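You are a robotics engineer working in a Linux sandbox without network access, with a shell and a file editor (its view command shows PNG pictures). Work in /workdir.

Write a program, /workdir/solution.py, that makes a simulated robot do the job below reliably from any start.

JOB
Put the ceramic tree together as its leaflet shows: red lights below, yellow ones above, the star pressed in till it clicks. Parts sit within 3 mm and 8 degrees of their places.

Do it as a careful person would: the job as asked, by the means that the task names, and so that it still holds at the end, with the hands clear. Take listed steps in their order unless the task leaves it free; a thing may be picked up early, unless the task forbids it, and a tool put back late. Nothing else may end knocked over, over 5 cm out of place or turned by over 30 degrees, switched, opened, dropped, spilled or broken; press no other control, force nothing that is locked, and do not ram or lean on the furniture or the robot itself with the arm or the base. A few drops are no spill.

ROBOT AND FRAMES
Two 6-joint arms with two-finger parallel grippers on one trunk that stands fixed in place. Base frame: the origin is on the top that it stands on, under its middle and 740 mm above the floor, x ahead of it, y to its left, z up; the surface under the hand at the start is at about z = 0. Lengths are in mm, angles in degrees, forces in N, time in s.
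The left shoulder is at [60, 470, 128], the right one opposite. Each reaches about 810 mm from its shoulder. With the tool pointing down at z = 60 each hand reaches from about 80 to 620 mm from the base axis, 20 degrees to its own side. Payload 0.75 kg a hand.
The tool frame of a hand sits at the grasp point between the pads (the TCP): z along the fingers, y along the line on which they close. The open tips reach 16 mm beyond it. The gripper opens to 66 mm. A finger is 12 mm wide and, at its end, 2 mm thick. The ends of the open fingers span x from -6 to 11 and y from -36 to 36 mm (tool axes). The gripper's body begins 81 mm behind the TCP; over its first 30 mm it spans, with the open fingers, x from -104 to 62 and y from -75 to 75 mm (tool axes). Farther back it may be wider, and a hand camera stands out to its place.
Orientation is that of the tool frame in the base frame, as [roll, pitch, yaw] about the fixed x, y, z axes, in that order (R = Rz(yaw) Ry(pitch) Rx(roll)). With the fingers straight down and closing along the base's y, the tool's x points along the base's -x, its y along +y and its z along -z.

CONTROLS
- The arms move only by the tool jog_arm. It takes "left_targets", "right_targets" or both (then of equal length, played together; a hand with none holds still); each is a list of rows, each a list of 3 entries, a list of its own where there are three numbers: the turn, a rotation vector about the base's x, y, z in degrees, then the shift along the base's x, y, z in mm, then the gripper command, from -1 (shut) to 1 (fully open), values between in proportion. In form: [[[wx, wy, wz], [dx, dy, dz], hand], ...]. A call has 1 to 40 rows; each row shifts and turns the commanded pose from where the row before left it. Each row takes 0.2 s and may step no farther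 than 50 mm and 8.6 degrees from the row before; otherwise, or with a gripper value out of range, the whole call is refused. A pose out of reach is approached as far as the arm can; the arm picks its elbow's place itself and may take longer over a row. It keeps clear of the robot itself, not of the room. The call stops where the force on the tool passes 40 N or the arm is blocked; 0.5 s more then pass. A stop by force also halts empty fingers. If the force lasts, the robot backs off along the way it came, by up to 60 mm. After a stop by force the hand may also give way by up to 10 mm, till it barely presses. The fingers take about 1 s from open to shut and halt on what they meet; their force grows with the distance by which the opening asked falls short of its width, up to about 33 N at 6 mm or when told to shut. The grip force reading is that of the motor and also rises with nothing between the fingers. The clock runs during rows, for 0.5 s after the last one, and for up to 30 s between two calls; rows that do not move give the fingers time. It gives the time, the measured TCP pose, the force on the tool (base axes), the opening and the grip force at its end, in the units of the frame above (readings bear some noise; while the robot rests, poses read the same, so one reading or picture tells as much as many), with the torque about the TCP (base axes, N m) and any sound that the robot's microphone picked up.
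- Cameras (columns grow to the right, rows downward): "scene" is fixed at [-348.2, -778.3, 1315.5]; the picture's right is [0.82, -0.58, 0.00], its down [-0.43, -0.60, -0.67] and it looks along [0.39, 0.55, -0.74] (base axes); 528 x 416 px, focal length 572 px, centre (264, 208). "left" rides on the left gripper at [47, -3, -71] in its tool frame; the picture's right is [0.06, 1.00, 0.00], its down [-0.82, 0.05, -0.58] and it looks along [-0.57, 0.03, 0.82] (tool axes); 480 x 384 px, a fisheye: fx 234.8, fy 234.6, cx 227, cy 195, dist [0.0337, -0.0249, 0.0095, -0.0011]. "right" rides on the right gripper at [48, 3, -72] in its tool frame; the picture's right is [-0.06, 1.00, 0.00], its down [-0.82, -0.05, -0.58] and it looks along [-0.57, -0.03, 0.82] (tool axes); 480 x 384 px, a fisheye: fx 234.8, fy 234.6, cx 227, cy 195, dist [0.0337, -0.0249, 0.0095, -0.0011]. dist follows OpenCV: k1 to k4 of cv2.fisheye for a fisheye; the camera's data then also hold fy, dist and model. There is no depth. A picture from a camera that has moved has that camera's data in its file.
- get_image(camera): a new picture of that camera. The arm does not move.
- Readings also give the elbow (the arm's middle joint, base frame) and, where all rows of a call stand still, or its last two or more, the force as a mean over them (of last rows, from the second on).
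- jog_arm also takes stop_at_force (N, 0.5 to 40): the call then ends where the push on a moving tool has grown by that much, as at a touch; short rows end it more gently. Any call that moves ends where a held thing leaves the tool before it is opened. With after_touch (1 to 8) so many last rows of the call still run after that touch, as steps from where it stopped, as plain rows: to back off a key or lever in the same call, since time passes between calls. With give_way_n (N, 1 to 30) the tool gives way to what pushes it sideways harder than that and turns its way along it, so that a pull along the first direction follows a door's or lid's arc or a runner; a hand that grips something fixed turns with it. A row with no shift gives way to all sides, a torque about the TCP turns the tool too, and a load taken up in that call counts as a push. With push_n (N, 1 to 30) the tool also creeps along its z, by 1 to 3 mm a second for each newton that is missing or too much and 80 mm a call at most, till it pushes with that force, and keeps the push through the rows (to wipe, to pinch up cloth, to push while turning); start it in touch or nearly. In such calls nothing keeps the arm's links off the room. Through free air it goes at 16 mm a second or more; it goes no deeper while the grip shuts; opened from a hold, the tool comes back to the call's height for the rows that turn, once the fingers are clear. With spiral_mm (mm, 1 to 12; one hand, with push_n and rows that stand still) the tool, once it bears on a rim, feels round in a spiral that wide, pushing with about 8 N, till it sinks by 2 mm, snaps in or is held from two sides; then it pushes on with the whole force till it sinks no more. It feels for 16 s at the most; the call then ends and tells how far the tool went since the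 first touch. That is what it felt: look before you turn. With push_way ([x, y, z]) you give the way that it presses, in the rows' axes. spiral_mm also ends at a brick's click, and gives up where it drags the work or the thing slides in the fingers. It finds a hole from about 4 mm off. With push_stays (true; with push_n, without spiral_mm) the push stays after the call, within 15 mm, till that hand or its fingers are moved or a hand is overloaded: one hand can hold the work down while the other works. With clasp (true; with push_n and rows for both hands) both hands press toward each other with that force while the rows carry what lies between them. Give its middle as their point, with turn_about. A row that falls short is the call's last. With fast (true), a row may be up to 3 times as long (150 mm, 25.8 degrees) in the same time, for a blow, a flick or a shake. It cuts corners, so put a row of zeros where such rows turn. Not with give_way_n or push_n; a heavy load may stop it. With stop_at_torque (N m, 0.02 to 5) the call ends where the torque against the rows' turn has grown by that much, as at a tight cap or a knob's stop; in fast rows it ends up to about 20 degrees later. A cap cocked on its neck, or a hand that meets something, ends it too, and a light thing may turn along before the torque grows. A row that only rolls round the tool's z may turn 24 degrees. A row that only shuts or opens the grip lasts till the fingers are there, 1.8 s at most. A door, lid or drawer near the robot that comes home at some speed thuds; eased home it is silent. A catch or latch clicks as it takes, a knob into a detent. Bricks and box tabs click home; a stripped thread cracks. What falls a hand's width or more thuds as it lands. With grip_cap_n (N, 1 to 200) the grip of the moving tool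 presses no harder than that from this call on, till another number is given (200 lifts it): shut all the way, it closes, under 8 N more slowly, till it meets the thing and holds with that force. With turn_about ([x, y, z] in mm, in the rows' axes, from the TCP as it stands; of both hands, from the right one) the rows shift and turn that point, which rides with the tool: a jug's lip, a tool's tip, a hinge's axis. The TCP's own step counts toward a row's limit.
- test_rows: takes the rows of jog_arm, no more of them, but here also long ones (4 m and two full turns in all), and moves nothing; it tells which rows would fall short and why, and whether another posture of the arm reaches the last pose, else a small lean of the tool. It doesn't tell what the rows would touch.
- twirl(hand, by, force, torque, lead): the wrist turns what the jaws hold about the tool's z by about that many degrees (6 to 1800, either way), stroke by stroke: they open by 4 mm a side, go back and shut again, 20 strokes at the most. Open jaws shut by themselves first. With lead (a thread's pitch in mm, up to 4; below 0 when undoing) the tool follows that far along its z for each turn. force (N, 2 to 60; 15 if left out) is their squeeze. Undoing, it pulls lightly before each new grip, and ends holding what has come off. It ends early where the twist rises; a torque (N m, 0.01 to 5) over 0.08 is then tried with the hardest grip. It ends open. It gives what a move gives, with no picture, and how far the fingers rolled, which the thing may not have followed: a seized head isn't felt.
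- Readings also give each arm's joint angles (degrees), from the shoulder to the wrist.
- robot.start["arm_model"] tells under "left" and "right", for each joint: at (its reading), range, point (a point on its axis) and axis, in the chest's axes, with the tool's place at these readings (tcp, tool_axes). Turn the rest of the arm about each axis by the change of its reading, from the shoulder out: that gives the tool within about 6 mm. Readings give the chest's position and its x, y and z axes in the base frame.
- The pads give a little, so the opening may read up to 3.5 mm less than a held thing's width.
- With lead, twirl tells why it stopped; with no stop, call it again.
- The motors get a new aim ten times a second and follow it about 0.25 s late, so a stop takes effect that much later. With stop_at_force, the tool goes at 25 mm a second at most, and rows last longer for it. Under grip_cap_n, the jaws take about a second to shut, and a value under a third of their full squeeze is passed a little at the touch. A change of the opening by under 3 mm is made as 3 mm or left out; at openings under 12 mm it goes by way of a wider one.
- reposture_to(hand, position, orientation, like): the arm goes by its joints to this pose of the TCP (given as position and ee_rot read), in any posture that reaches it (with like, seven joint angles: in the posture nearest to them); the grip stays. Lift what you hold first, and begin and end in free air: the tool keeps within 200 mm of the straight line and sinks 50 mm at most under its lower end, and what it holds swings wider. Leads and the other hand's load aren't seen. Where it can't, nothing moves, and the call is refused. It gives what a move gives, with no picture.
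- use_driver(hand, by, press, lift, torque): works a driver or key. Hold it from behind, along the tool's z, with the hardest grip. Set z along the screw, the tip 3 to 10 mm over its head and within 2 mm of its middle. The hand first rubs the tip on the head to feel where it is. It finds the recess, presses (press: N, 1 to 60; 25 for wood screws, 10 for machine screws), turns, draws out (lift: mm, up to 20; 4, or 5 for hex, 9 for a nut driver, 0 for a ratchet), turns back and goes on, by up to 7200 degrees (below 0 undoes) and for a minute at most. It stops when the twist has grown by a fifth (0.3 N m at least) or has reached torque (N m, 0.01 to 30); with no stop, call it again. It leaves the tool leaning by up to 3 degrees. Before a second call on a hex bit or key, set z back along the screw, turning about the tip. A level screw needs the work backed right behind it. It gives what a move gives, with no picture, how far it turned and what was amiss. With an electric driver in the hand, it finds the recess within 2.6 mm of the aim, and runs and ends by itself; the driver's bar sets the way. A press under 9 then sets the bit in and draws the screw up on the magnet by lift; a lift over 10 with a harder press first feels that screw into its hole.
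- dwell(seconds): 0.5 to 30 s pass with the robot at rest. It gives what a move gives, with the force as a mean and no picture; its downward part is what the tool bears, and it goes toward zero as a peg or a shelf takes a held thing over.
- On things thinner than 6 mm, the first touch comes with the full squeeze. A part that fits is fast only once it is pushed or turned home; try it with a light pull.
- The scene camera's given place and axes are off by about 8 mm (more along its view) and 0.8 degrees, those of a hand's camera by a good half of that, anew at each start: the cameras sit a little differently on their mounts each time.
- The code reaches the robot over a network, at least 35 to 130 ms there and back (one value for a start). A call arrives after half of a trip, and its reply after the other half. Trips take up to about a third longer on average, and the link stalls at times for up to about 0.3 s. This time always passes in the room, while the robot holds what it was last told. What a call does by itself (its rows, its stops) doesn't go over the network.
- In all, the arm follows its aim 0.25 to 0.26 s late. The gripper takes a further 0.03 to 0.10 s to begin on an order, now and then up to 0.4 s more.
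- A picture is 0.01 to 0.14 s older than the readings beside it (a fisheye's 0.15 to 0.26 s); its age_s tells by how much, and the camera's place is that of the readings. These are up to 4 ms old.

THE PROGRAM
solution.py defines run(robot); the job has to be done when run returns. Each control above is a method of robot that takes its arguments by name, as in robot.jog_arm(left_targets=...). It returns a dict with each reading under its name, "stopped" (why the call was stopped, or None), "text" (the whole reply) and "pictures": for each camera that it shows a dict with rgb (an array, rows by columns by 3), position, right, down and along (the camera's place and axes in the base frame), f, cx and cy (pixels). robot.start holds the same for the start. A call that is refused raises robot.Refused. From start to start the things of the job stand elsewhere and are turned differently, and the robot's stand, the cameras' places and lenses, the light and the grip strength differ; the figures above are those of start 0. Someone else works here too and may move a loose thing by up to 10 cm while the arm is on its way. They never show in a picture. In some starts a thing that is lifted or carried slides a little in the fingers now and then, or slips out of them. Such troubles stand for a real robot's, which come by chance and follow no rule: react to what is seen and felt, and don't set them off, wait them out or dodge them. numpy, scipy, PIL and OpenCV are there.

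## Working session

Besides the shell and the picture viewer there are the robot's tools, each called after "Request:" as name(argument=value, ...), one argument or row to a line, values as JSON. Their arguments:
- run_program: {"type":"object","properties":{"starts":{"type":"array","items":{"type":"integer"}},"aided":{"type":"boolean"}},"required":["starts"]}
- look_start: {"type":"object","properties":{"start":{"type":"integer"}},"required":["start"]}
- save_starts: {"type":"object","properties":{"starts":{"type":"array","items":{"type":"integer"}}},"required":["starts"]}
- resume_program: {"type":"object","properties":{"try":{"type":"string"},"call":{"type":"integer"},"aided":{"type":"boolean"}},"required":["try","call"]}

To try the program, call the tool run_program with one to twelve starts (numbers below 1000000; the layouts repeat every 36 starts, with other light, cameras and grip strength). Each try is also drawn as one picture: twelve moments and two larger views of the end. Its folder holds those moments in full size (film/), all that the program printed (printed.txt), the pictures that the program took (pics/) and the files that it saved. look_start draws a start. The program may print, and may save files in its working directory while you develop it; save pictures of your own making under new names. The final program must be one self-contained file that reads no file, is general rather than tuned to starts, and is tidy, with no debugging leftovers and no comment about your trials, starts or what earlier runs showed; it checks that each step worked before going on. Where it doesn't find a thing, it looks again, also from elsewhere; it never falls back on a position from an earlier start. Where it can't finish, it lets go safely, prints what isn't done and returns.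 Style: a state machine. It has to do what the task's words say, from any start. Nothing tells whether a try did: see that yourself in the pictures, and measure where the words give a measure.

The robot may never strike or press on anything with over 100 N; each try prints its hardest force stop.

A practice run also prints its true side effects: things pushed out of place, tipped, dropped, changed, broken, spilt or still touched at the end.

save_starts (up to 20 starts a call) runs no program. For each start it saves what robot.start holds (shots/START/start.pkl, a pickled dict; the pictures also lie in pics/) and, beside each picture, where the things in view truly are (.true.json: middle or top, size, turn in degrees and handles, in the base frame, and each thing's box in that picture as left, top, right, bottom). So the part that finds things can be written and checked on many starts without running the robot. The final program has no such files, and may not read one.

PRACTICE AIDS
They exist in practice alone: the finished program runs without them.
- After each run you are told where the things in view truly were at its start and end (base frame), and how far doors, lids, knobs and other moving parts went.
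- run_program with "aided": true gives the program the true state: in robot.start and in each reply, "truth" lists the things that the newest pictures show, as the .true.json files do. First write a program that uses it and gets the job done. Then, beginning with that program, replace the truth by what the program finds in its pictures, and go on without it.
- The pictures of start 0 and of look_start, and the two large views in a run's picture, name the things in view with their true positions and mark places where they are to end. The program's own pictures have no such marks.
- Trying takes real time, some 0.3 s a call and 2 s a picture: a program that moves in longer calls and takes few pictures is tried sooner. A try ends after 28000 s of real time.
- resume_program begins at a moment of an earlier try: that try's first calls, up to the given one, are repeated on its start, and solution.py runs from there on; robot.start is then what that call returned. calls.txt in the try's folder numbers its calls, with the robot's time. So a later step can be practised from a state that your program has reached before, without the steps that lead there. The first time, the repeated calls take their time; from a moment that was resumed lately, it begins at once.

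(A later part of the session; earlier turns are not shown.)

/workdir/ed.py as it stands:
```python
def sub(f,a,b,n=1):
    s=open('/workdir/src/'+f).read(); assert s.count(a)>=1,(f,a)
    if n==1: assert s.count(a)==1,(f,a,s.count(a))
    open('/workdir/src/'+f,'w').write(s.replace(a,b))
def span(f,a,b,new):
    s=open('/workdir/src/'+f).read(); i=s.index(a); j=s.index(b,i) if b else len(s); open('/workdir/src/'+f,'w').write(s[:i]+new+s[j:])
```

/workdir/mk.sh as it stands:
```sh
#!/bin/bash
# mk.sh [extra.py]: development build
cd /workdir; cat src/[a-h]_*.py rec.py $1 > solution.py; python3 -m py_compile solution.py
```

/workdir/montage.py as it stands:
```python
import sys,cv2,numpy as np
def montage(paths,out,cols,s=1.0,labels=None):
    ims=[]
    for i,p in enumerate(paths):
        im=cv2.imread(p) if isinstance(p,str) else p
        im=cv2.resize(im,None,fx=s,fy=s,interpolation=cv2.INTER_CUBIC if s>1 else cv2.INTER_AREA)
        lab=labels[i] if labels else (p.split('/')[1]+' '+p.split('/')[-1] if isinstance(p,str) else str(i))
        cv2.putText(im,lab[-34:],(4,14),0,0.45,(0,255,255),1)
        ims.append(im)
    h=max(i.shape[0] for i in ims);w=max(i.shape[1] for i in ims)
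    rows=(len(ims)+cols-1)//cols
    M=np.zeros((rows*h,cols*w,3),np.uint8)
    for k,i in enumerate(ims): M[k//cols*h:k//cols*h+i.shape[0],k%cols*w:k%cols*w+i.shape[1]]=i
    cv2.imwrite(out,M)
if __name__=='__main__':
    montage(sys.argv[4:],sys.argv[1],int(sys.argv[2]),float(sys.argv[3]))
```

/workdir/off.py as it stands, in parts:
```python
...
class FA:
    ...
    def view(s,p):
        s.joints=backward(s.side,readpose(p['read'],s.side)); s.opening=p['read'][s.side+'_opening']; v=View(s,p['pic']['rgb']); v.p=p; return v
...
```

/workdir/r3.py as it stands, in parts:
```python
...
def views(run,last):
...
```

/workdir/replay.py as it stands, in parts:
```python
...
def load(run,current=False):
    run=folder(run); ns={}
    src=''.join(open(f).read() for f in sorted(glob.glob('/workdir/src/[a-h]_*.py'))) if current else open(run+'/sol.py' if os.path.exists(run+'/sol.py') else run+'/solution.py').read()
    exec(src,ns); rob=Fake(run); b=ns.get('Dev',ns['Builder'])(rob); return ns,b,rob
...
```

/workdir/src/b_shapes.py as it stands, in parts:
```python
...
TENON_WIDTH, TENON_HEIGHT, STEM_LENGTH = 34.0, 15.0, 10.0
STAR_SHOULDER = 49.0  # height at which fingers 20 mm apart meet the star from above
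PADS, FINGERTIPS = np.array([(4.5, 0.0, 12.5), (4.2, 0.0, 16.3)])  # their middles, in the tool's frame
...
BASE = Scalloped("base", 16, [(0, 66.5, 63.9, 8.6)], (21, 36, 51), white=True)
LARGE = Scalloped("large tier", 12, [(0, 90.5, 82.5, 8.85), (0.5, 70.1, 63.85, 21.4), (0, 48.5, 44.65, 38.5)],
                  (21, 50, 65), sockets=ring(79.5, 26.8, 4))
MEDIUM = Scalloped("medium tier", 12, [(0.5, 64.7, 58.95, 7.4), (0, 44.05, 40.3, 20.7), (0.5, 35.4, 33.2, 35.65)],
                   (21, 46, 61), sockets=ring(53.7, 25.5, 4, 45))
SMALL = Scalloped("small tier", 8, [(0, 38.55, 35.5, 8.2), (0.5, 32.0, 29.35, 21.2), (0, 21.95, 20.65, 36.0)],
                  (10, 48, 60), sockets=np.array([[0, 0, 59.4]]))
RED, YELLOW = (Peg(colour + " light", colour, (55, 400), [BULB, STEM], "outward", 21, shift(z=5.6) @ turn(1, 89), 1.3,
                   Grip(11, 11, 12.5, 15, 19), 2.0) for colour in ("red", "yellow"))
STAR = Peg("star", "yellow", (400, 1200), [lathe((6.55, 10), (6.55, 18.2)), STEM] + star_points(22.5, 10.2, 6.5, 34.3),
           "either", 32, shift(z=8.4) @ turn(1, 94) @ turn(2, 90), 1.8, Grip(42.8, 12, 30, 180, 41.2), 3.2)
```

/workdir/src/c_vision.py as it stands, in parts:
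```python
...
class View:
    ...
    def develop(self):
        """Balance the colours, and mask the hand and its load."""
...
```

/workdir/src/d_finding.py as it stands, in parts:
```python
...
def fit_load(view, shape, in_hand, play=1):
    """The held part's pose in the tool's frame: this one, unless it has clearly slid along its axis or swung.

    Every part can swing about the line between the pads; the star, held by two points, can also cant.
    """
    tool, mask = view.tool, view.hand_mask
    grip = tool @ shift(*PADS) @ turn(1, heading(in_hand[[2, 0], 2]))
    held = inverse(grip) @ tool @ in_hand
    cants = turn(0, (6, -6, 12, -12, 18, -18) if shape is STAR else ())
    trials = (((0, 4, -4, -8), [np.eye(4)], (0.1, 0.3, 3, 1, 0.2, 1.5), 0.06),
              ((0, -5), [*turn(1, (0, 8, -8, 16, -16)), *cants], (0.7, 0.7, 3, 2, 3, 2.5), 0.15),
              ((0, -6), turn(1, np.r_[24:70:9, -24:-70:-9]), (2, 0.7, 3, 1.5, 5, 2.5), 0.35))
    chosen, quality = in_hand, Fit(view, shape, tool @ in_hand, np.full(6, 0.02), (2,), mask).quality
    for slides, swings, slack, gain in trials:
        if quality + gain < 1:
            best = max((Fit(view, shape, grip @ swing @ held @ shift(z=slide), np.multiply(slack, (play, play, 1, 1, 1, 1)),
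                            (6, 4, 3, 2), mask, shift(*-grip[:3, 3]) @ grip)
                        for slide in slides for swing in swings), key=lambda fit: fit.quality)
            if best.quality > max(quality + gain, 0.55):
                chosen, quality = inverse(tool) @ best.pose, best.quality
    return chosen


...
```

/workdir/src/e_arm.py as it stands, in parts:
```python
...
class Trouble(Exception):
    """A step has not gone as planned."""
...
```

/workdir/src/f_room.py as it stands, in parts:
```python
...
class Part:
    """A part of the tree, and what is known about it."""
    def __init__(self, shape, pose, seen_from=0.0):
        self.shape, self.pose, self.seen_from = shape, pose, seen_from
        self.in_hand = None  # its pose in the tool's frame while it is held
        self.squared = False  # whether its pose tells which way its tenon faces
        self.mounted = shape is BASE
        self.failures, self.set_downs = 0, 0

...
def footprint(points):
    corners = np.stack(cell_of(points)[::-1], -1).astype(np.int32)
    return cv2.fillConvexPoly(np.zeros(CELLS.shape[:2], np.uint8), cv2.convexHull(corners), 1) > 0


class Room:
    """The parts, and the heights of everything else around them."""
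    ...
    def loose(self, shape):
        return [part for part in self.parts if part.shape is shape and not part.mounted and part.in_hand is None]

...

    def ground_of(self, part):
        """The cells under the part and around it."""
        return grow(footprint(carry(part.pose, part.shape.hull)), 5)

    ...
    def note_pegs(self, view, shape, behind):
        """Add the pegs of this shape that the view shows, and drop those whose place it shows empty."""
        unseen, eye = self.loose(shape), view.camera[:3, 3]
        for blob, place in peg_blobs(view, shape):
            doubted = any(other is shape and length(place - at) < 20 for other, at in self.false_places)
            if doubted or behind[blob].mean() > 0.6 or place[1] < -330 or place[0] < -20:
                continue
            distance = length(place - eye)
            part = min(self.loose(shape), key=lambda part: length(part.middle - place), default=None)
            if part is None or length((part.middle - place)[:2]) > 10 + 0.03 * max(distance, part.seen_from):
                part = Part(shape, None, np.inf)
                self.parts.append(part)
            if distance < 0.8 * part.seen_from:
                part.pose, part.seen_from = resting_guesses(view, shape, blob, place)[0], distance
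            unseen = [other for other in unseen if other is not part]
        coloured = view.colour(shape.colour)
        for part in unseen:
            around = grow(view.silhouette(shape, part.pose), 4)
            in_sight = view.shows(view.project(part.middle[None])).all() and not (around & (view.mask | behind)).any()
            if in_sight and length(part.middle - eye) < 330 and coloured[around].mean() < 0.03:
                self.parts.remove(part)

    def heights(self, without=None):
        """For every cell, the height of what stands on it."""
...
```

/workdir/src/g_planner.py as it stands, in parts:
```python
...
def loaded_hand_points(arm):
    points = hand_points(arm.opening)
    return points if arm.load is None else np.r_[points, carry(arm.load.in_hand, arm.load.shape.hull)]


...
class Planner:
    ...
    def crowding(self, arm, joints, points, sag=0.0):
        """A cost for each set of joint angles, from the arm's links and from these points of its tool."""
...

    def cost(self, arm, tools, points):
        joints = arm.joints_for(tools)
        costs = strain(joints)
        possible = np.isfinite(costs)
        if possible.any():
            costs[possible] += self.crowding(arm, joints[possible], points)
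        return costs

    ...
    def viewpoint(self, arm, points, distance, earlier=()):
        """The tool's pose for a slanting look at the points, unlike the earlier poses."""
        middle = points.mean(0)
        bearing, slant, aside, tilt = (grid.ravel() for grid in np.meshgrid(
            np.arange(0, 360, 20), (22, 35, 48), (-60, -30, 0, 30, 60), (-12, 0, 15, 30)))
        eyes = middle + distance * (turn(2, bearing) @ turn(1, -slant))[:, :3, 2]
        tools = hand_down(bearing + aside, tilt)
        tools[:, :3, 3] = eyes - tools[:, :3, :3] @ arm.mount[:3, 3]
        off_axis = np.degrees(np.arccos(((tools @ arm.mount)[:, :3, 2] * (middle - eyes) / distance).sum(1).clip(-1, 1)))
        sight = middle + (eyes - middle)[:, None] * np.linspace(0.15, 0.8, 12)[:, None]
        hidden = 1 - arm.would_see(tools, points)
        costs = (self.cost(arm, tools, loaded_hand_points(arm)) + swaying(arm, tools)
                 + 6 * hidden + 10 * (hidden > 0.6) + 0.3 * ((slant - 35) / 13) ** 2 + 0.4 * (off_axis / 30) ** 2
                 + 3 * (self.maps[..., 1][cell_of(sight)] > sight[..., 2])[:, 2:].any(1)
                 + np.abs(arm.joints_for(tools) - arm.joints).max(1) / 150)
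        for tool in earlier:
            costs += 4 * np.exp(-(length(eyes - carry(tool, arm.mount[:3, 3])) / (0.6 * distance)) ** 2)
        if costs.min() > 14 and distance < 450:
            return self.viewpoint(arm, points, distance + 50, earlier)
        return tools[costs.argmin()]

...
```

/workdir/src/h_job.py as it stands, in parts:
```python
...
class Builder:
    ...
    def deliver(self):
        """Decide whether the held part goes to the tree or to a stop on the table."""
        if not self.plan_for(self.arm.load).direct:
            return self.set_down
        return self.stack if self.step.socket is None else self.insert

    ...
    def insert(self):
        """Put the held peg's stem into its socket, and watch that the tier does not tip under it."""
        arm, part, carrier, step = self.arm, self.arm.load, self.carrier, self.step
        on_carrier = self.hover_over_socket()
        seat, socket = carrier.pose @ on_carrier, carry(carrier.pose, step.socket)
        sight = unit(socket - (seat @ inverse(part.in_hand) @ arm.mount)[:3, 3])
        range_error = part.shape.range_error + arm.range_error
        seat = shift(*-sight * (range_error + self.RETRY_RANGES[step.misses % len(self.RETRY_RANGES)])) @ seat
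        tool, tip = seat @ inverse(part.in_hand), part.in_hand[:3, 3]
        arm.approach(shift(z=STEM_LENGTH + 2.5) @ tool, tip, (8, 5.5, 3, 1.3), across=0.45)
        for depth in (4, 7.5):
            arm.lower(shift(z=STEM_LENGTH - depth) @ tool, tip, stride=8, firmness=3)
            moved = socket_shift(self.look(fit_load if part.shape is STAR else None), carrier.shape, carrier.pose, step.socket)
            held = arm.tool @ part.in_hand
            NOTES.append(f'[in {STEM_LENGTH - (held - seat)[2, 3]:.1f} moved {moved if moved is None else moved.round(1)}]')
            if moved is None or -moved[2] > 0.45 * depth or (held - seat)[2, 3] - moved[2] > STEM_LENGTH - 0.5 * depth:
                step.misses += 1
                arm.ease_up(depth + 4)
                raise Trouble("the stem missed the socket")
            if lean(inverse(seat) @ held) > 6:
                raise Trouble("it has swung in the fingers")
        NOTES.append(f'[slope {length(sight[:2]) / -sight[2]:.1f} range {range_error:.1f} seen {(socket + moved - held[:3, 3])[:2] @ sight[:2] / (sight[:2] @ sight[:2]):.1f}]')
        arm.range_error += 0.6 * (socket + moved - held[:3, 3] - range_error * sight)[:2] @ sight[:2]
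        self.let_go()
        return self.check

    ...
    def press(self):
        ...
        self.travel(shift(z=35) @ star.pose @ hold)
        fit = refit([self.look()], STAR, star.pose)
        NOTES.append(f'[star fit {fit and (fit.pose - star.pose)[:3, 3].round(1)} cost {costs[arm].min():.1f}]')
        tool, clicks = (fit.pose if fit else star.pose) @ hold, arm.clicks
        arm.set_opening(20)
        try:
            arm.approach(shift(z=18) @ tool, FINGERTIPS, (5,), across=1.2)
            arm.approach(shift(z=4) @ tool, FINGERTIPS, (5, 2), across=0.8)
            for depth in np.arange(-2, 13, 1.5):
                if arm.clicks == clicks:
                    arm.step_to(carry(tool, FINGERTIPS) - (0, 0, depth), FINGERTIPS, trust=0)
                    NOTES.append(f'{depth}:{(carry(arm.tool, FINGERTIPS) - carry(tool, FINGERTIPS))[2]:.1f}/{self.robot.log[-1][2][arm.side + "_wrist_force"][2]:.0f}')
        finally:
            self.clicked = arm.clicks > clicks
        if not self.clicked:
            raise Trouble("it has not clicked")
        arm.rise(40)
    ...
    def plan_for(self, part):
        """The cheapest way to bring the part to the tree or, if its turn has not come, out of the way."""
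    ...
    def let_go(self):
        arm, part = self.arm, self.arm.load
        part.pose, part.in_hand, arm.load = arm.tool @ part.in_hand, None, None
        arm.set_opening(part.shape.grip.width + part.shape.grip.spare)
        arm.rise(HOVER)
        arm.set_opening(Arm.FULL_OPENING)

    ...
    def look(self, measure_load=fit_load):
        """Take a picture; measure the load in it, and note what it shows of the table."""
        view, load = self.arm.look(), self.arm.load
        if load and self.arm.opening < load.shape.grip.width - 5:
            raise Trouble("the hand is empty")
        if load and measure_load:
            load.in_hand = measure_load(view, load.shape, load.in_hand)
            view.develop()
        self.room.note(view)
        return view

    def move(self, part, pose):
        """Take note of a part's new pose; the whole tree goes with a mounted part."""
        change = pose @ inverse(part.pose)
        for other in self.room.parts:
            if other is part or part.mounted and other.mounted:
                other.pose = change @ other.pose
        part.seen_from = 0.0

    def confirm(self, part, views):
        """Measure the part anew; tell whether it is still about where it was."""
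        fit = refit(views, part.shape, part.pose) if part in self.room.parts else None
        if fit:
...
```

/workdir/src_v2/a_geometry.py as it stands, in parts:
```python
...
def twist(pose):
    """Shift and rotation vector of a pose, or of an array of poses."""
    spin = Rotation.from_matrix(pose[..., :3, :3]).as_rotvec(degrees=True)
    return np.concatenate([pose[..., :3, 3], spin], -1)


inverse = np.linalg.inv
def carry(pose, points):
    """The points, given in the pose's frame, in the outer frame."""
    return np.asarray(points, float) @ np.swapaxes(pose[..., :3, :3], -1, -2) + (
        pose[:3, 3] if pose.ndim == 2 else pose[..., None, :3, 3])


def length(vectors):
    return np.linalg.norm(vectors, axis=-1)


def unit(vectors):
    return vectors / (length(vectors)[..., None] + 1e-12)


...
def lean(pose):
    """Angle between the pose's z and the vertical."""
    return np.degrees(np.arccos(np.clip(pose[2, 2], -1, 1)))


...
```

```bash
cd /workdir; export OMP_NUM_THREADS=1 OPENBLAS_NUM_THREADS=1; cp -r src src_v3; python3 - <<'E'
from ed import *
sub('d_finding.py','''    Every part can swing about the line between the pads; the star, held by two points, can also cant.
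    """''','''    Every part can swing about the line between the pads; the star, held by two points, can also cant.
    The answer is None where no pose agrees with the view.
    """''')
sub('d_finding.py','''            if best.quality > max(quality + gain, 0.55):
                chosen, quality = inverse(tool) @ best.pose, best.quality
    return chosen
''','''            if best.quality > max(quality + gain, 0.5 + 0.55 * gain):
                chosen, quality = inverse(tool) @ best.pose, best.quality
    return chosen if quality > 0.4 else None
''')
sub('h_job.py','''        if load and measure_load:
            load.in_hand = measure_load(view, load.shape, load.in_hand)
            view.develop()
''','''        if load and measure_load and not load.askew:
            before, in_hand = load.in_hand, measure_load(view, load.shape, load.in_hand)
            load.askew = in_hand is None
            if load.askew:
                raise Trouble("cannot tell how it lies in the fingers")
            load.in_hand = in_hand
            if length(twist(inverse(before) @ in_hand)[3:]) > 7:
                raise Trouble("it has swung in the fingers")
            view.develop()
''')
sub('h_job.py','''            if lean(inverse(seat) @ held) > 6:
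                raise Trouble("it has swung in the fingers")
''','')
sub('h_job.py','''        if not self.plan_for(self.arm.load).direct:''','''        if self.arm.load.askew or not self.plan_for(self.arm.load).direct:''')
sub('h_job.py','''        part.pose, part.in_hand, arm.load = arm.tool @ part.in_hand, None, None
''','''        part.pose, part.in_hand, part.askew, arm.load = arm.tool @ part.in_hand, None, False, None
''')
sub('f_room.py','''        self.squared = False ''','''        self.askew = False  # whether that pose has been lost track of
        self.squared = False ''')
sub('g_planner.py','''    def cost(self, arm, tools, points):''','''    def cost(self, arm, tools, points, sag=0.0):''')
sub('g_planner.py','''self.crowding(arm, joints[possible], points)''','''self.crowding(arm, joints[possible], points, sag)''')
sub('g_planner.py','''self.cost(arm, tools, loaded_hand_points(arm)) + swaying''','''self.cost(arm, tools, loaded_hand_points(arm), sag=15) + swaying''')
sub('f_room.py','''            distance = length(place - eye)
            part = min(self.loose(shape), key=lambda part: length(part.middle - place), default=None)
            if part is None or length((part.middle - place)[:2]) > 10 + 0.03 * max(distance, part.seen_from):
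''','''            distance = length(place - eye)
            asides = {part: length(np.cross(part.middle - eye, unit(place - eye))) for part in self.loose(shape)}
            part = min(asides, key=asides.get, default=None)
            if part is None or asides[part] > 8 + 0.03 * max(distance, part.seen_from):
''')
sub('f_room.py','''    def ground_of(self, part):''','''    def merge(self, part):
        """Forget the rough sightings that overlap this peg, which has been measured."""
        ground = footprint(carry(part.pose, part.shape.hull))
        self.parts = [other for other in self.parts
                      if not (other.seen_from and (ground & footprint(carry(other.pose, other.shape.hull))).any())]

    def ground_of(self, part):''')
sub('h_job.py','''        part.seen_from = 0.0

    def confirm''','''        part.seen_from = 0.0
        if isinstance(part.shape, Peg):
            self.room.merge(part)

    def confirm''')
sub('b_shapes.py','STAR_SHOULDER = 49.0','STAR_SHOULDER = 50.5')
sub('h_job.py','np.arange(-2, 13, 1.5)','np.arange(-1, 18, 1.5)')
E
./tr.sh 020_start34 330 480; python3 tl.py 020_start34 0 480 yellow | cut -c1-200
```

```text
 349 insert yellow right cost 3.0 at [302. 73. 183.] [in 5.7 moved [-0.1 -0.1 0.1]] [in 7.4 moved [ 0.1 -0.1 0.2]] [slope 1.3 range 2.1 seen 2.6]
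 350 check yellow right cost 3.0 at [302. 73. 183.] [share 0.96]
 352 inspect yellow right cost 7.4 at [ 424. -248. 74.] 
 364 grasp yellow right cost 7.4 at [ 469. -256. 74.] 
 386 insert yellow right cost 7.4 at [382. 68. 177.] [in 4.4 moved [-0.1 0.1 0. ]] [in 7.6 moved [-0.2 0.1 0.2]] [slope 1.8 range 2.3 seen 2.2]
 387 check yellow right cost 7.4 at [382. 68. 177.] [share 0.92]
 389 inspect yellow right cost 12.6 at [ 356. -113. 65.] 
 393 recover yellow right cost inf at [ 398. -230. 93.] 
 395 inspect yellow right cost 26.9 at [ 360. -226. 64.] 
 399 recover yellow right cost inf at [ 398. -231. 91.] 
 403 inspect yellow right cost 15.5 at [ 354. -130. 74.] 
 407 recover yellow right cost inf at [ 408. -201. 93.] 
 415 inspect yellow right cost 26.4 at [345. -93. 100.] 
 417 inspect yellow right cost 31.6 at [ 377. -152. 63.] 
 431 grasp yellow right cost 31.6 at [ 367. -202. 63.] 
 434 set_down yellow right cost 31.6 at [110. 107. 32.] !! the right arm stopped: stopped in row 4 (right hand): the held thing l
 437 recover yellow right cost 31.6 at [111. 109. 70.] 
 440 inspect yellow right cost 15.4 at [ 400. -219. 62.] 
 458 recover yellow left cost inf at [ 94. 118. 164.] 
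 460 inspect yellow left cost 2.7 at [ 90. 116. 76.] 
 474 grasp yellow left cost 2.7 at [119. 103. 65.] 
3 yello [177, -204, 19] t0; yello [462, 137, 19] t0; yello [465, -263, 19] t0; yello [361, -202, 6] t89
293 yello [464, 137, 65] t1
296 yello [301, 151, 175] t1
299 yello [302, 150, 145] t1
306 yello [302, 149, 129] t1
308 yello [302, 149, 124] t1
312 yello [302, 150, 122] t0
328 yello [176, -203, 63] t2
330 yello [301, 76, 173] t2
333 yello [303, 76, 147] t1
344 yello [301, 74, 127] t1
346 yello [301, 74, 125] t1
350 yello [302, 74, 122] t0
364 yello [466, -263, 63] t0
367 yello [378, 78, 176] t2
370 yello [376, 76, 142] t2
381 yello [377, 75, 128] t1
383 yello [377, 75, 125] t1
387 yello [377, 75, 122] t0
431 yello [361, -201, 50] t89
433 yello [105, 108, 49] t89
440 yello [111, 106, 6] t89
474 yello [112, 104, 52] t88
478 yello [375, 152, 177] t1
```

```bash
cd /workdir; export OMP_NUM_THREADS=1 OPENBLAS_NUM_THREADS=1; cat > b4.py <<'E'
"""b4.py run call x y: height map near a place and the last picture"""
from dev import *
D=pickle.load(open(glob.glob(f'runs/{sys.argv[1]}')[0]+'/views.pkl','rb')); call=int(sys.argv[2]); at=np.array(list(map(float,sys.argv[3:5])))
SH={s.name:s for s in (BASE,LARGE,MEDIUM,SMALL,RED,YELLOW,STAR)}
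for d in D['views']:
    if call-8<=d['call']<=call+30: print(d['call'],d['by'],[(n[:3],p[:3,3].round().astype(int).tolist()) for n,p,m in d['parts'] if not m and np.linalg.norm(p[:2,3]-at)<70])
d=[d for d in D['views'] if d['call']<=call][-1]
room=Room(); room.bare,room.timber=D['room']; room.parts=[Part(SH[n],p) for n,p,m in d['parts']]
H=room.heights(); im=cv2.applyColorMap(np.clip(H*2.5,0,255).astype(np.uint8),cv2.COLORMAP_JET)[::-1,::-1]
im=cv2.resize(im,None,fx=2,fy=2,interpolation=0)
st,log=pickle.load(open(glob.glob(f'runs/{sys.argv[1]}')[0]+'/rec.pkl','rb')); pic=cv2.imdecode(log[d['call']-1][2]['pictures'][d['side']]['rgb'],1)[...,::-1]
out=np.zeros((540,860+480,3),np.uint8); out[:,:860]=im; out[:384,860:]=pic; cv2.imwrite('tmp/a.png',out)
E
python3 b4.py 020_start34 390 361 -202
```

```text
383 insert [('yel', [347, -203, 6]), ('yel', [382, -202, 6]), ('yel', [350, -202, 6]), ('yel', [377, -213, 6]), ('yel', [373, -213, 6]), ('yel', [362, -177, 6]), ('yel', [378, -209, 6]), ('yel', [381, -208, 6]), ('yel', [369, -210, 6]), ('yel', [380, -205, 6]), ('yel', [379, -205, 6])]
387 check [('yel', [347, -203, 6]), ('yel', [382, -202, 6]), ('yel', [350, -202, 6]), ('yel', [377, -213, 6]), ('yel', [373, -213, 6]), ('yel', [362, -177, 6]), ('yel', [378, -209, 6]), ('yel', [381, -208, 6]), ('yel', [369, -210, 6]), ('yel', [380, -205, 6]), ('yel', [379, -205, 6])]
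389 locate [('yel', [347, -203, 6]), ('yel', [382, -202, 6]), ('yel', [350, -202, 6]), ('yel', [345, -202, 6]), ('yel', [373, -213, 6]), ('yel', [362, -177, 6]), ('yel', [378, -209, 6]), ('yel', [381, -208, 6]), ('yel', [369, -210, 6]), ('yel', [380, -205, 6]), ('yel', [379, -205, 6])]
391 locate [('yel', [347, -203, 6]), ('yel', [382, -202, 6]), ('yel', [350, -202, 6]), ('yel', [345, -202, 6]), ('yel', [373, -213, 6]), ('yel', [362, -177, 6]), ('yel', [378, -209, 6]), ('yel', [381, -208, 6]), ('yel', [369, -210, 6]), ('yel', [380, -205, 6]), ('yel', [379, -205, 6]), ('yel', [325, -214, 6])]
395 locate [('yel', [346, -202, 6]), ('yel', [382, -202, 6]), ('yel', [350, -202, 6]), ('yel', [345, -202, 6]), ('yel', [373, -213, 6]), ('yel', [362, -177, 6]), ('yel', [378, -209, 6]), ('yel', [381, -208, 6]), ('yel', [369, -210, 6]), ('yel', [380, -205, 6]), ('yel', [379, -205, 6])]
397 locate [('yel', [346, -202, 6]), ('yel', [382, -202, 6]), ('yel', [350, -202, 6]), ('yel', [345, -202, 6]), ('yel', [373, -213, 6]), ('yel', [362, -177, 6]), ('yel', [378, -209, 6]), ('yel', [381, -208, 6]), ('yel', [369, -210, 6]), ('yel', [380, -205, 6]), ('yel', [379, -205, 6]), ('yel', [329, -186, 6])]
401 locate [('yel', [346, -202, 6]), ('yel', [382, -202, 6]), ('yel', [350, -202, 6]), ('yel', [345, -202, 6]), ('yel', [373, -213, 6]), ('yel', [362, -177, 6]), ('yel', [378, -209, 6]), ('yel', [381, -208, 6]), ('yel', [369, -210, 6]), ('yel', [380, -205, 6]), ('yel', [379, -205, 6]), ('yel', [329, -186, 6])]
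403 locate [('yel', [346, -202, 6]), ('yel', [382, -202, 6]), ('yel', [350, -202, 6]), ('yel', [345, -202, 6]), ('yel', [373, -213, 6]), ('yel', [362, -177, 6]), ('yel', [378, -209, 6]), ('yel', [381, -208, 6]), ('yel', [369, -210, 6]), ('yel', [380, -205, 6]), ('yel', [379, -205, 6])]
405 locate [('yel', [346, -202, 6]), ('yel', [382, -202, 6]), ('yel', [346, -203, 6]), ('yel', [345, -202, 6]), ('yel', [373, -213, 6]), ('yel', [362, -177, 6]), ('yel', [378, -209, 6]), ('yel', [381, -208, 6]), ('yel', [369, -210, 6]), ('yel', [380, -205, 6]), ('yel', [379, -205, 6]), ('yel', [324, -215, 6])]
409 locate [('yel', [346, -202, 6]), ('yel', [382, -202, 6]), ('yel', [346, -203, 6]), ('yel', [345, -202, 6]), ('yel', [373, -213, 6]), ('yel', [362, -177, 6]), ('yel', [378, -209, 6]), ('yel', [381, -208, 6]), ('yel', [369, -210, 6]), ('yel', [380, -205, 6]), ('yel', [379, -205, 6]), ('yel', [324, -215, 6]), ('yel', [325, -193, 6])]
411 locate [('yel', [346, -202, 6]), ('yel', [382, -202, 6]), ('yel', [346, -203, 6]), ('yel', [345, -202, 6]), ('yel', [373, -213, 6]), ('yel', [362, -177, 6]), ('yel', [378, -209, 6]), ('yel', [381, -208, 6]), ('yel', [369, -210, 6]), ('yel', [380, -205, 6]), ('yel', [379, -205, 6]), ('yel', [324, -215, 6]), ('yel', [325, -193, 6])]
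413 locate [('yel', [346, -202, 6]), ('yel', [382, -202, 6]), ('yel', [346, -203, 6]), ('yel', [345, -202, 6]), ('yel', [373, -213, 6]), ('yel', [362, -177, 6]), ('yel', [378, -209, 6]), ('yel', [381, -208, 6]), ('yel', [369, -210, 6]), ('yel', [380, -205, 6]), ('yel', [379, -205, 6]), ('yel', [324, -215, 6]), ('yel', [325, -193, 6])]
415 locate [('yel', [346, -202, 6]), ('yel', [382, -202, 6]), ('yel', [346, -203, 6]), ('yel', [345, -202, 6]), ('yel', [347, -200, 6]), ('yel', [362, -177, 6]), ('yel', [378, -209, 6]), ('yel', [381, -208, 6]), ('yel', [369, -210, 6]), ('yel', [380, -205, 6]), ('yel', [379, -205, 6])]
417 locate [('yel', [346, -202, 6]), ('yel', [382, -202, 6]), ('yel', [346, -203, 6]), ('yel', [345, -202, 6]), ('yel', [347, -200, 6]), ('yel', [346, -201, 6]), ('yel', [378, -209, 6]), ('yel', [381, -208, 6]), ('yel', [369, -210, 6]), ('yel', [380, -205, 6]), ('yel', [379, -205, 6])]
```

View /workdir/tmp/a.png

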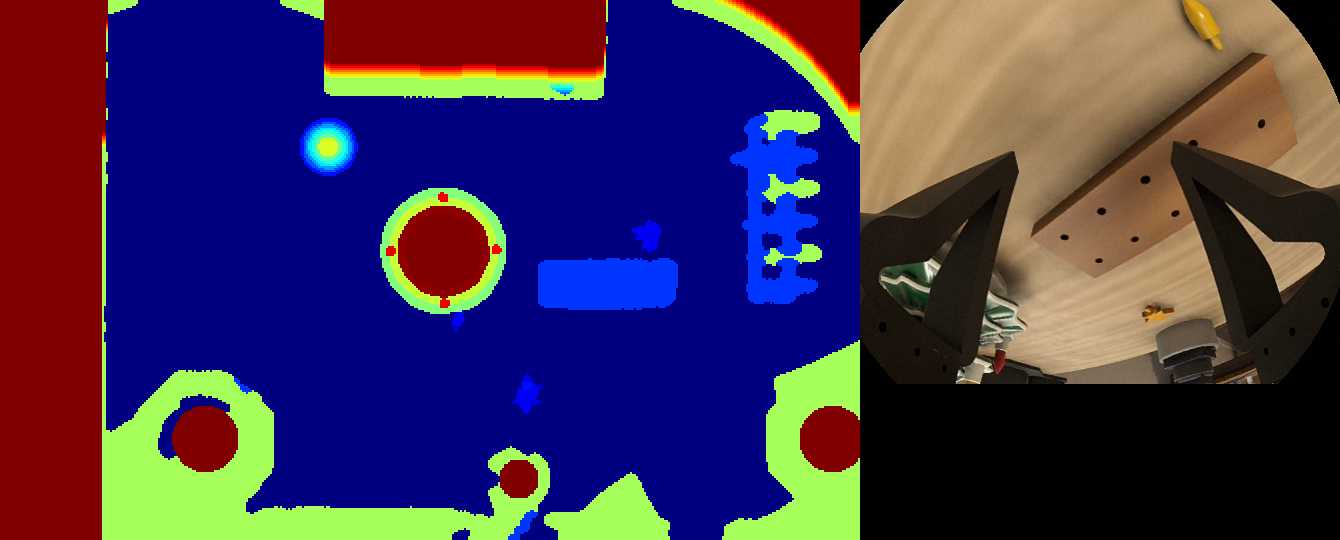

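```bash
cd /workdir; export OMP_NUM_THREADS=1 OPENBLAS_NUM_THREADS=1; python3 - <<'E'
from ed import *
span('f_room.py','    def merge(self, part):','    def ground_of','''    def merge(self, part):
        """Forget the other sightings of this loose peg, which has just been measured."""
        ground = footprint(carry(part.pose, part.shape.hull))
        for other in self.loose(RED) + self.loose(YELLOW) + self.loose(STAR):
            if other is not part and (ground & footprint(carry(other.pose, other.shape.hull))).any():
                self.parts.remove(other)

''')
E
./mk.sh
```

```text
(no output)
```

Request:
run_program(
  starts=[34,10,13,16,25,29],
  aided=true,
)

```text
start 34: the program ran to its end; ended at 1044 s after 570 calls; force stops 0; side effects: none; picture: runs/021_start34/film.png
truly, at the start (base frame, mm): tree base middle [340.0, 114.0, 26.0], turned -90.0 degrees; large tree tier middle [264.0, 347.0, 33.0], turned 9.0 degrees; red peg light middle [186.0, 112.0, 19.0], turned -84.0 degrees; red peg light middle [221.0, 93.0, 19.0], turned -133.0 degrees; red peg light middle [567.0, -184.0, 19.0], turned -163.0 degrees; medium tree tier middle [452.0, -102.0, 31.0], turned -89.0 degrees; yellow peg light middle [177.0, -204.0, 19.0], turned 75.0 degrees; yellow peg light middle [462.0, 137.0, 19.0], turned 121.0 degrees; yellow peg light middle [465.0, -263.0, 19.0], turned 52.0 degrees; yellow peg light middle [361.0, -202.0, 6.0], turned 91.0 degrees; small tree tier middle [495.0, 287.0, 30.0], turned 56.0 degrees; star middle [124.0, -13.0, 6.0], turned -95.0 degrees; peg block middle [290.0, -125.0, 8.0], turned -90.0 degrees; long brown ray middle [286.0, -366.0, 14.0], turned 88.0 degrees; long brown ray middle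 [379.0, -366.0, 14.0], turned 90.0 degrees; short teal ray middle [332.0, -380.0, 14.0], turned 88.0 degrees
truly, at the end (base frame, mm): tree base middle [340.0, 114.0, 26.0], turned -90.0 degrees; large tree tier middle [340.0, 113.0, 69.0], turned -90.0 degrees; red peg light middle [419.0, 113.0, 72.0], turned -172.0 degrees; red peg light middle [341.0, 192.0, 72.0], turned -137.0 degrees; red peg light middle [339.0, 34.0, 72.0], turned -147.0 degrees; medium tree tier middle [340.0, 113.0, 117.0], turned -90.0 degrees; yellow peg light middle [378.0, 75.0, 122.0], turned -148.0 degrees; yellow peg light middle [303.0, 150.0, 122.0], turned -121.0 degrees; yellow peg light middle [378.0, 150.0, 122.0], turned 18.0 degrees; yellow peg light middle [303.0, 75.0, 122.0], turned -172.0 degrees; small tree tier middle [340.0, 112.0, 162.0], turned 1.0 degrees; star middle [340.0, 112.0, 211.0], turned 1.0 degrees; short teal ray middle [332.0, -380.0, 14.0], turned 88.0 degrees; long brown ray middle [286.0, -366.0, 14.0], turned 88.0 degrees; long brown ray middle [379.0, -366.0, 14.0], turned 90.0 degrees; clock back middle [366.0, -630.0, 28.0], turned -90.0 degrees
The tree is put together.

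start 10: the program ran to its end; ended at 1132 s after 706 calls; force stops 0; side effects: none; picture: runs/021_start10/film.png
truly, at the start (base frame, mm): tree base middle [291.0, 136.0, 26.0], turned -94.0 degrees; large tree tier middle [365.0, 350.0, 33.0], turned 88.0 degrees; red peg light middle [149.0, 66.0, 19.0], turned -47.0 degrees; red peg light middle [140.0, 215.0, 19.0], turned 73.0 degrees; red peg light middle [342.0, 34.0, 19.0], turned -149.0 degrees; red peg light middle [185.0, 94.0, 19.0], turned 158.0 degrees; medium tree tier middle [391.0, -62.0, 31.0], turned -89.0 degrees; yellow peg light middle [91.0, 9.0, 19.0], turned -19.0 degrees; yellow peg light middle [125.0, 3.0, 19.0], turned 143.0 degrees; yellow peg light middle [171.0, 197.0, 19.0], turned -175.0 degrees; yellow peg light middle [434.0, 77.0, 19.0], turned 53.0 degrees; small tree tier middle [430.0, 157.0, 30.0], turned -62.0 degrees; star middle [349.0, -195.0, 6.0], turned -141.0 degrees; peg block middle [240.0, -75.0, 8.0], turned -90.0 degrees; long brown ray middle [329.0, -316.0, 14.0], turned 90.0 degrees; long brown ray middle [423.0, -316.0, 14.0], turned 92.0 degrees
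truly, at the end (base frame, mm): tree base middle [290.0, 136.0, 26.0], turned -93.0 degrees; large tree tier middle [290.0, 136.0, 69.0], turned -1.0 degrees; red peg light middle [369.0, 135.0, 72.0], turned 116.0 degrees; red peg light middle [289.0, 58.0, 72.0], turned -154.0 degrees; red peg light middle [292.0, 215.0, 72.0], turned -15.0 degrees; red peg light middle [211.0, 138.0, 72.0], turned 136.0 degrees; medium tree tier middle [290.0, 137.0, 117.0], turned -91.0 degrees; yellow peg light middle [253.0, 100.0, 122.0], turned -171.0 degrees; yellow peg light middle [254.0, 174.0, 122.0], turned -166.0 degrees; yellow peg light middle [329.0, 173.0, 122.0], turned 75.0 degrees; yellow peg light middle [328.0, 98.0, 122.0], turned 109.0 degrees; small tree tier middle [290.0, 136.0, 162.0], turned 179.0 degrees; star middle [290.0, 136.0, 211.0], turned 178.0 degrees; clock back middle [316.0, -580.0, 28.0], turned -90.0 degrees; short teal ray middle [282.0, -330.0, 14.0], turned 88.0 degrees; long brown ray middle [329.0, -316.0, 14.0], turned 90.0 degrees
yellow light: the stem missed the socket
yellow light: the stem missed the socket
yellow light: the stem missed the socket
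yellow light: the stem missed the socket
yellow light: the stem missed the socket
yellow light: the stem missed the socket
yellow light: the stem missed the socket
yellow light: the stem missed the socket
yellow light: the stem missed the socket
yellow light: the stem missed the socket
The tree is put together.

start 13: the program ran to its end; ended at 50 s after 48 calls; force stops 0; side effects: none; picture: runs/021_start13/film.png
truly, at the start (base frame, mm): tree base middle [301.0, 250.0, 26.0], turned -96.0 degrees; large tree tier middle [351.0, 490.0, 33.0], turned 69.0 degrees; red peg light middle [181.0, -25.0, 19.0], turned -29.0 degrees; red peg light middle [171.0, 222.0, 19.0], turned -156.0 degrees; red peg light middle [393.0, -93.0, 19.0], turned -32.0 degrees; red peg light middle [407.0, 157.0, 19.0], turned 19.0 degrees; medium tree tier middle [464.0, 3.0, 31.0], turned 6.0 degrees; yellow peg light middle [491.0, 303.0, 19.0], turned 37.0 degrees; yellow peg light middle [358.0, -17.0, 19.0], turned -137.0 degrees; yellow peg light middle [452.0, -109.0, 19.0], turned 141.0 degrees; yellow peg light middle [329.0, -202.0, 19.0], turned 9.0 degrees; small tree tier middle [440.0, 238.0, 30.0], turned -176.0 degrees; star middle [127.0, 76.0, 6.0], turned 85.0 degrees; peg block middle [290.0, -25.0, 8.0], turned -90.0 degrees; long brown ray middle [285.0, -266.0, 14.0], turned 88.0 degrees; long brown ray middle [379.0, -266.0, 14.0], turned 90.0 degrees
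truly, at the end (base frame, mm): tree base middle [301.0, 250.0, 26.0], turned -96.0 degrees; large tree tier middle [351.0, 490.0, 33.0], turned 69.0 degrees; red peg light middle [181.0, -25.0, 19.0], turned -29.0 degrees; red peg light middle [171.0, 222.0, 19.0], turned -156.0 degrees; red peg light middle [393.0, -93.0, 19.0], turned -32.0 degrees; red peg light middle [407.0, 157.0, 19.0], turned 19.0 degrees; medium tree tier middle [464.0, 3.0, 31.0], turned 6.0 degrees; yellow peg light middle [491.0, 303.0, 19.0], turned 37.0 degrees; yellow peg light middle [358.0, -17.0, 19.0], turned -137.0 degrees; yellow peg light middle [452.0, -109.0, 19.0], turned 141.0 degrees; yellow peg light middle [329.0, -202.0, 19.0], turned 9.0 degrees; small tree tier middle [440.0, 238.0, 30.0], turned -176.0 degrees; star middle [127.0, 76.0, 6.0], turned 85.0 degrees; long brown ray middle [473.0, -266.0, 14.0], turned 92.0 degrees; short teal ray middle [520.0, -280.0, 14.0], turned 92.0 degrees; short teal ray middle [426.0, -280.0, 14.0], turned 90.0 degrees
large tier: the right arm stopped: stopped in row 40 (right hand): the arm was blocked; the commanded pose is now the measured one
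large tier: row 1 steps farther than a row can; nothing moved
while backing off: row 1 steps farther than a row can; nothing moved
large tier: row 1 steps farther than a row can; nothing moved
while backing off: row 1 steps farther than a row can; nothing moved
large tier: row 1 steps farther than a row can; nothing moved
while backing off: row 1 steps farther than a row can; nothing moved
large tier: row 1 steps farther than a row can; nothing moved
while backing off: row 1 steps farther than a row can; nothing moved
large tier: row 1 steps farther than a row can; nothing moved
while backing off: row 1 steps farther than a row can; nothing moved
large tier: row 1 steps farther than a row can; nothing moved
while backing off: row 1 steps farther than a row can; nothing moved
large tier: row 1 steps farther than a row can; nothing moved
while backing off: row 1 steps farther than a row can; nothing moved
large tier: row 1 steps farther than a row can; nothing moved
while backing off: row 1 steps farther than a row can; nothing moved
large tier: row 1 steps farther than a row can; nothing moved
while backing off: row 1 steps farther than a row can; nothing moved
large tier: row 1 steps farther than a row can; nothing moved
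while backing off: row 1 steps farther than a row can; nothing moved
large tier: row 1 steps farther than a row can; nothing moved
while backing off: row 1 steps farther than a row can; nothing moved
large tier: row 1 steps farther than a row can; nothing moved
while backing off: row 1 steps farther than a row can; nothing moved
large tier: row 1 steps farther than a row can; nothing moved
while backing off: row 1 steps farther than a row can; nothing moved
large tier: row 1 steps farther than a row can; nothing moved
while backing off: row 1 steps farther than a row can; nothing moved
while clearing the hand: row 1 steps farther than a row can; nothing moved
Not done: large tier not in place, red light not in place, red light not in place, red light not in place, red light not in place, medium tier not in place, yellow light not in place, yellow light not in place, yellow light not in place, yellow light not in place, small tier not in place, star not in place, star not pressed in.

start 16: the program ran to its end; ended at 1058 s after 557 calls; force stops 0; side effects: none; picture: runs/021_start16/film.png
truly, at the start (base frame, mm): tree base middle [231.0, 168.0, 26.0], turned -87.0 degrees; large tree tier middle [256.0, 488.0, 33.0], turned -50.0 degrees; red peg light middle [363.0, -27.0, 19.0], turned -154.0 degrees; red peg light middle [378.0, 270.0, 19.0], turned -56.0 degrees; red peg light middle [303.0, 295.0, 19.0], turned 23.0 degrees; red peg light middle [284.0, -155.0, 19.0], turned -112.0 degrees; medium tree tier middle [469.0, 129.0, 31.0], turned -43.0 degrees; yellow peg light middle [328.0, 109.0, 19.0], turned -38.0 degrees; yellow peg light middle [298.0, 326.0, 19.0], turned -95.0 degrees; yellow peg light middle [444.0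, 0.0, 19.0], turned 64.0 degrees; small tree tier middle [505.0, 461.0, 30.0], turned -109.0 degrees; star middle [368.0, -107.0, 6.0], turned -69.0 degrees; clock back middle [365.0, -530.0, 28.0], turned -90.0 degrees; short teal ray middle [426.0, -280.0, 14.0], turned 90.0 degrees; short teal ray middle [332.0, -280.0, 14.0], turned 88.0 degrees; long brown ray middle [379.0, -266.0, 14.0], turned 90.0 degrees
truly, at the end (base frame, mm): large tree tier middle [231.0, 168.0, 69.0], turned -178.0 degrees; red peg light middle [233.0, 89.0, 72.0], turned 128.0 degrees; red peg light middle [229.0, 247.0, 72.0], turned -9.0 degrees; red peg light middle [152.0, 165.0, 72.0], turned -52.0 degrees; medium tree tier middle [231.0, 169.0, 117.0], turned 2.0 degrees; yellow peg light middle [192.0, 205.0, 122.0], turned -69.0 degrees; yellow peg light middle [194.0, 130.0, 122.0], turned 7.0 degrees; small tree tier middle [231.0, 168.0, 162.0], turned -178.0 degrees; star middle [231.0, 168.0, 211.0], turned 3.0 degrees; clock back middle [365.0, -530.0, 28.0], turned -90.0 degrees; short teal ray middle [332.0, -280.0, 14.0], turned 88.0 degrees; long brown ray middle [285.0, -266.0, 14.0], turned 88.0 degrees; long brown ray middle [379.0, -266.0, 14.0], turned 90.0 degrees; short teal ray middle [426.0, -280.0, 14.0], turned 90.0 degrees; ray rest middle [400.0, -275.0, 5.0], turned -90.0 degrees; long brown ray middle [473.0, -266.0, 14.0], turned 92.0 degrees
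The tree is put together.

start 25: the program ran to its end; ended at 878 s after 549 calls; force stops 0; side effects: none; picture: runs/021_start25/film.png
truly, at the start (base frame, mm): tree base middle [262.0, 217.0, 26.0], turned -100.0 degrees; large tree tier middle [308.0, 564.0, 33.0], turned 97.0 degrees; red peg light middle [190.0, 387.0, 19.0], turned -90.0 degrees; red peg light middle [335.0, 19.0, 19.0], turned -21.0 degrees; red peg light middle [318.0, -52.0, 19.0], turned 114.0 degrees; red peg light middle [407.0, -7.0, 19.0], turned 124.0 degrees; medium tree tier middle [433.0, 100.0, 31.0], turned 101.0 degrees; yellow peg light middle [303.0, 76.0, 19.0], turned -78.0 degrees; yellow peg light middle [101.0, -48.0, 19.0], turned 44.0 degrees; yellow peg light middle [370.0, 239.0, 19.0], turned 22.0 degrees; yellow peg light middle [261.0, -102.0, 19.0], turned 167.0 degrees; small tree tier middle [454.0, 347.0, 30.0], turned 174.0 degrees; star middle [128.0, -132.0, 6.0], turned 141.0 degrees; peg block middle [240.0, 25.0, 8.0], turned -90.0 degrees; tree leaflet middle [624.0, 230.0, 133.0], turned -90.0 degrees; long brown ray middle [329.0, -216.0, 14.0], turned 90.0 degrees
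truly, at the end (base frame, mm): large tree tier middle [262.0, 217.0, 69.0], turned -9.0 degrees; red peg light middle [184.0, 229.0, 72.0], turned 74.0 degrees; red peg light middle [275.0, 294.0, 72.0], turned -53.0 degrees; red peg light middle [249.0, 139.0, 72.0], turned -141.0 degrees; red peg light middle [340.0, 204.0, 72.0], turned -158.0 degrees; medium tree tier middle [263.0, 216.0, 117.0], turned 81.0 degrees; yellow peg light middle [232.0, 259.0, 122.0], turned 63.0 degrees; yellow peg light middle [306.0, 247.0, 122.0], turned 96.0 degrees; yellow peg light middle [294.0, 173.0, 122.0], turned -17.0 degrees; yellow peg light middle [220.0, 185.0, 122.0], turned -82.0 degrees; small tree tier middle [262.0, 216.0, 162.0], turned 171.0 degrees; star middle [262.0, 216.0, 211.0], turned 80.0 degrees; clock back middle [315.0, -480.0, 28.0], turned -90.0 degrees; clock dial middle [395.0, -715.0, 7.0], turned -115.0 degrees; clock leaflet middle [624.0, -510.0, 133.0], turned -90.0 degrees; short teal ray middle [282.0, -230.0, 14.0], turned 88.0 degrees
large tier: it came to rest 11 mm above its seat
red light: cannot tell how it lies in the fingers
The tree is put together.

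start 29: the program ran to its end; ended at 925 s after 529 calls; force stops 0; side effects: none; picture: runs/021_start29/film.png
truly, at the start (base frame, mm): tree base middle [266.0, 290.0, 26.0], turned 80.0 degrees; large tree tier middle [402.0, 575.0, 33.0], turned -49.0 degrees; red peg light middle [193.0, -6.0, 19.0], turned -176.0 degrees; red peg light middle [519.0, 185.0, 19.0], turned 132.0 degrees; red peg light middle [141.0, 115.0, 19.0], turned 6.0 degrees; red peg light middle [208.0, 58.0, 19.0], turned -26.0 degrees; medium tree tier middle [465.0, 74.0, 31.0], turned -159.0 degrees; yellow peg light middle [463.0, 224.0, 19.0], turned -128.0 degrees; yellow peg light middle [268.0, 153.0, 19.0], turned 34.0 degrees; yellow peg light middle [320.0, 162.0, 19.0], turned 69.0 degrees; yellow peg light middle [387.0, -32.0, 19.0], turned 56.0 degrees; small tree tier middle [417.0, 349.0, 30.0], turned -15.0 degrees; star middle [443.0, -99.0, 6.0], turned 145.0 degrees; peg block middle [290.0, 25.0, 8.0], turned -90.0 degrees; long brown ray middle [286.0, -216.0, 14.0], turned 88.0 degrees; short teal ray middle [332.0, -230.0, 14.0], turned 88.0 degrees
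truly, at the end (base frame, mm): large tree tier middle [265.0, 289.0, 69.0], turned -100.0 degrees; red peg light middle [251.0, 211.0, 72.0], turned 19.0 degrees; red peg light middle [188.0, 303.0, 72.0], turned 124.0 degrees; red peg light middle [344.0, 275.0, 72.0], turned 161.0 degrees; red peg light middle [280.0, 367.0, 72.0], turned -145.0 degrees; medium tree tier middle [265.0, 288.0, 117.0], turned -100.0 degrees; yellow peg light middle [235.0, 332.0, 122.0], turned -83.0 degrees; yellow peg light middle [309.0, 319.0, 122.0], turned 175.0 degrees; yellow peg light middle [296.0, 245.0, 122.0], turned 22.0 degrees; yellow peg light middle [222.0, 258.0, 122.0], turned 133.0 degrees; small tree tier middle [265.0, 288.0, 162.0], turned -10.0 degrees; star middle [265.0, 288.0, 211.0], turned -10.0 degrees; clock back middle [365.0, -480.0, 28.0], turned -90.0 degrees; short teal ray middle [332.0, -230.0, 14.0], turned 88.0 degrees; clock dial middle [445.0, -715.0, 7.0], turned -115.0 degrees; long brown ray middle [286.0, -216.0, 14.0], turned 88.0 degrees
The tree is put together.
```

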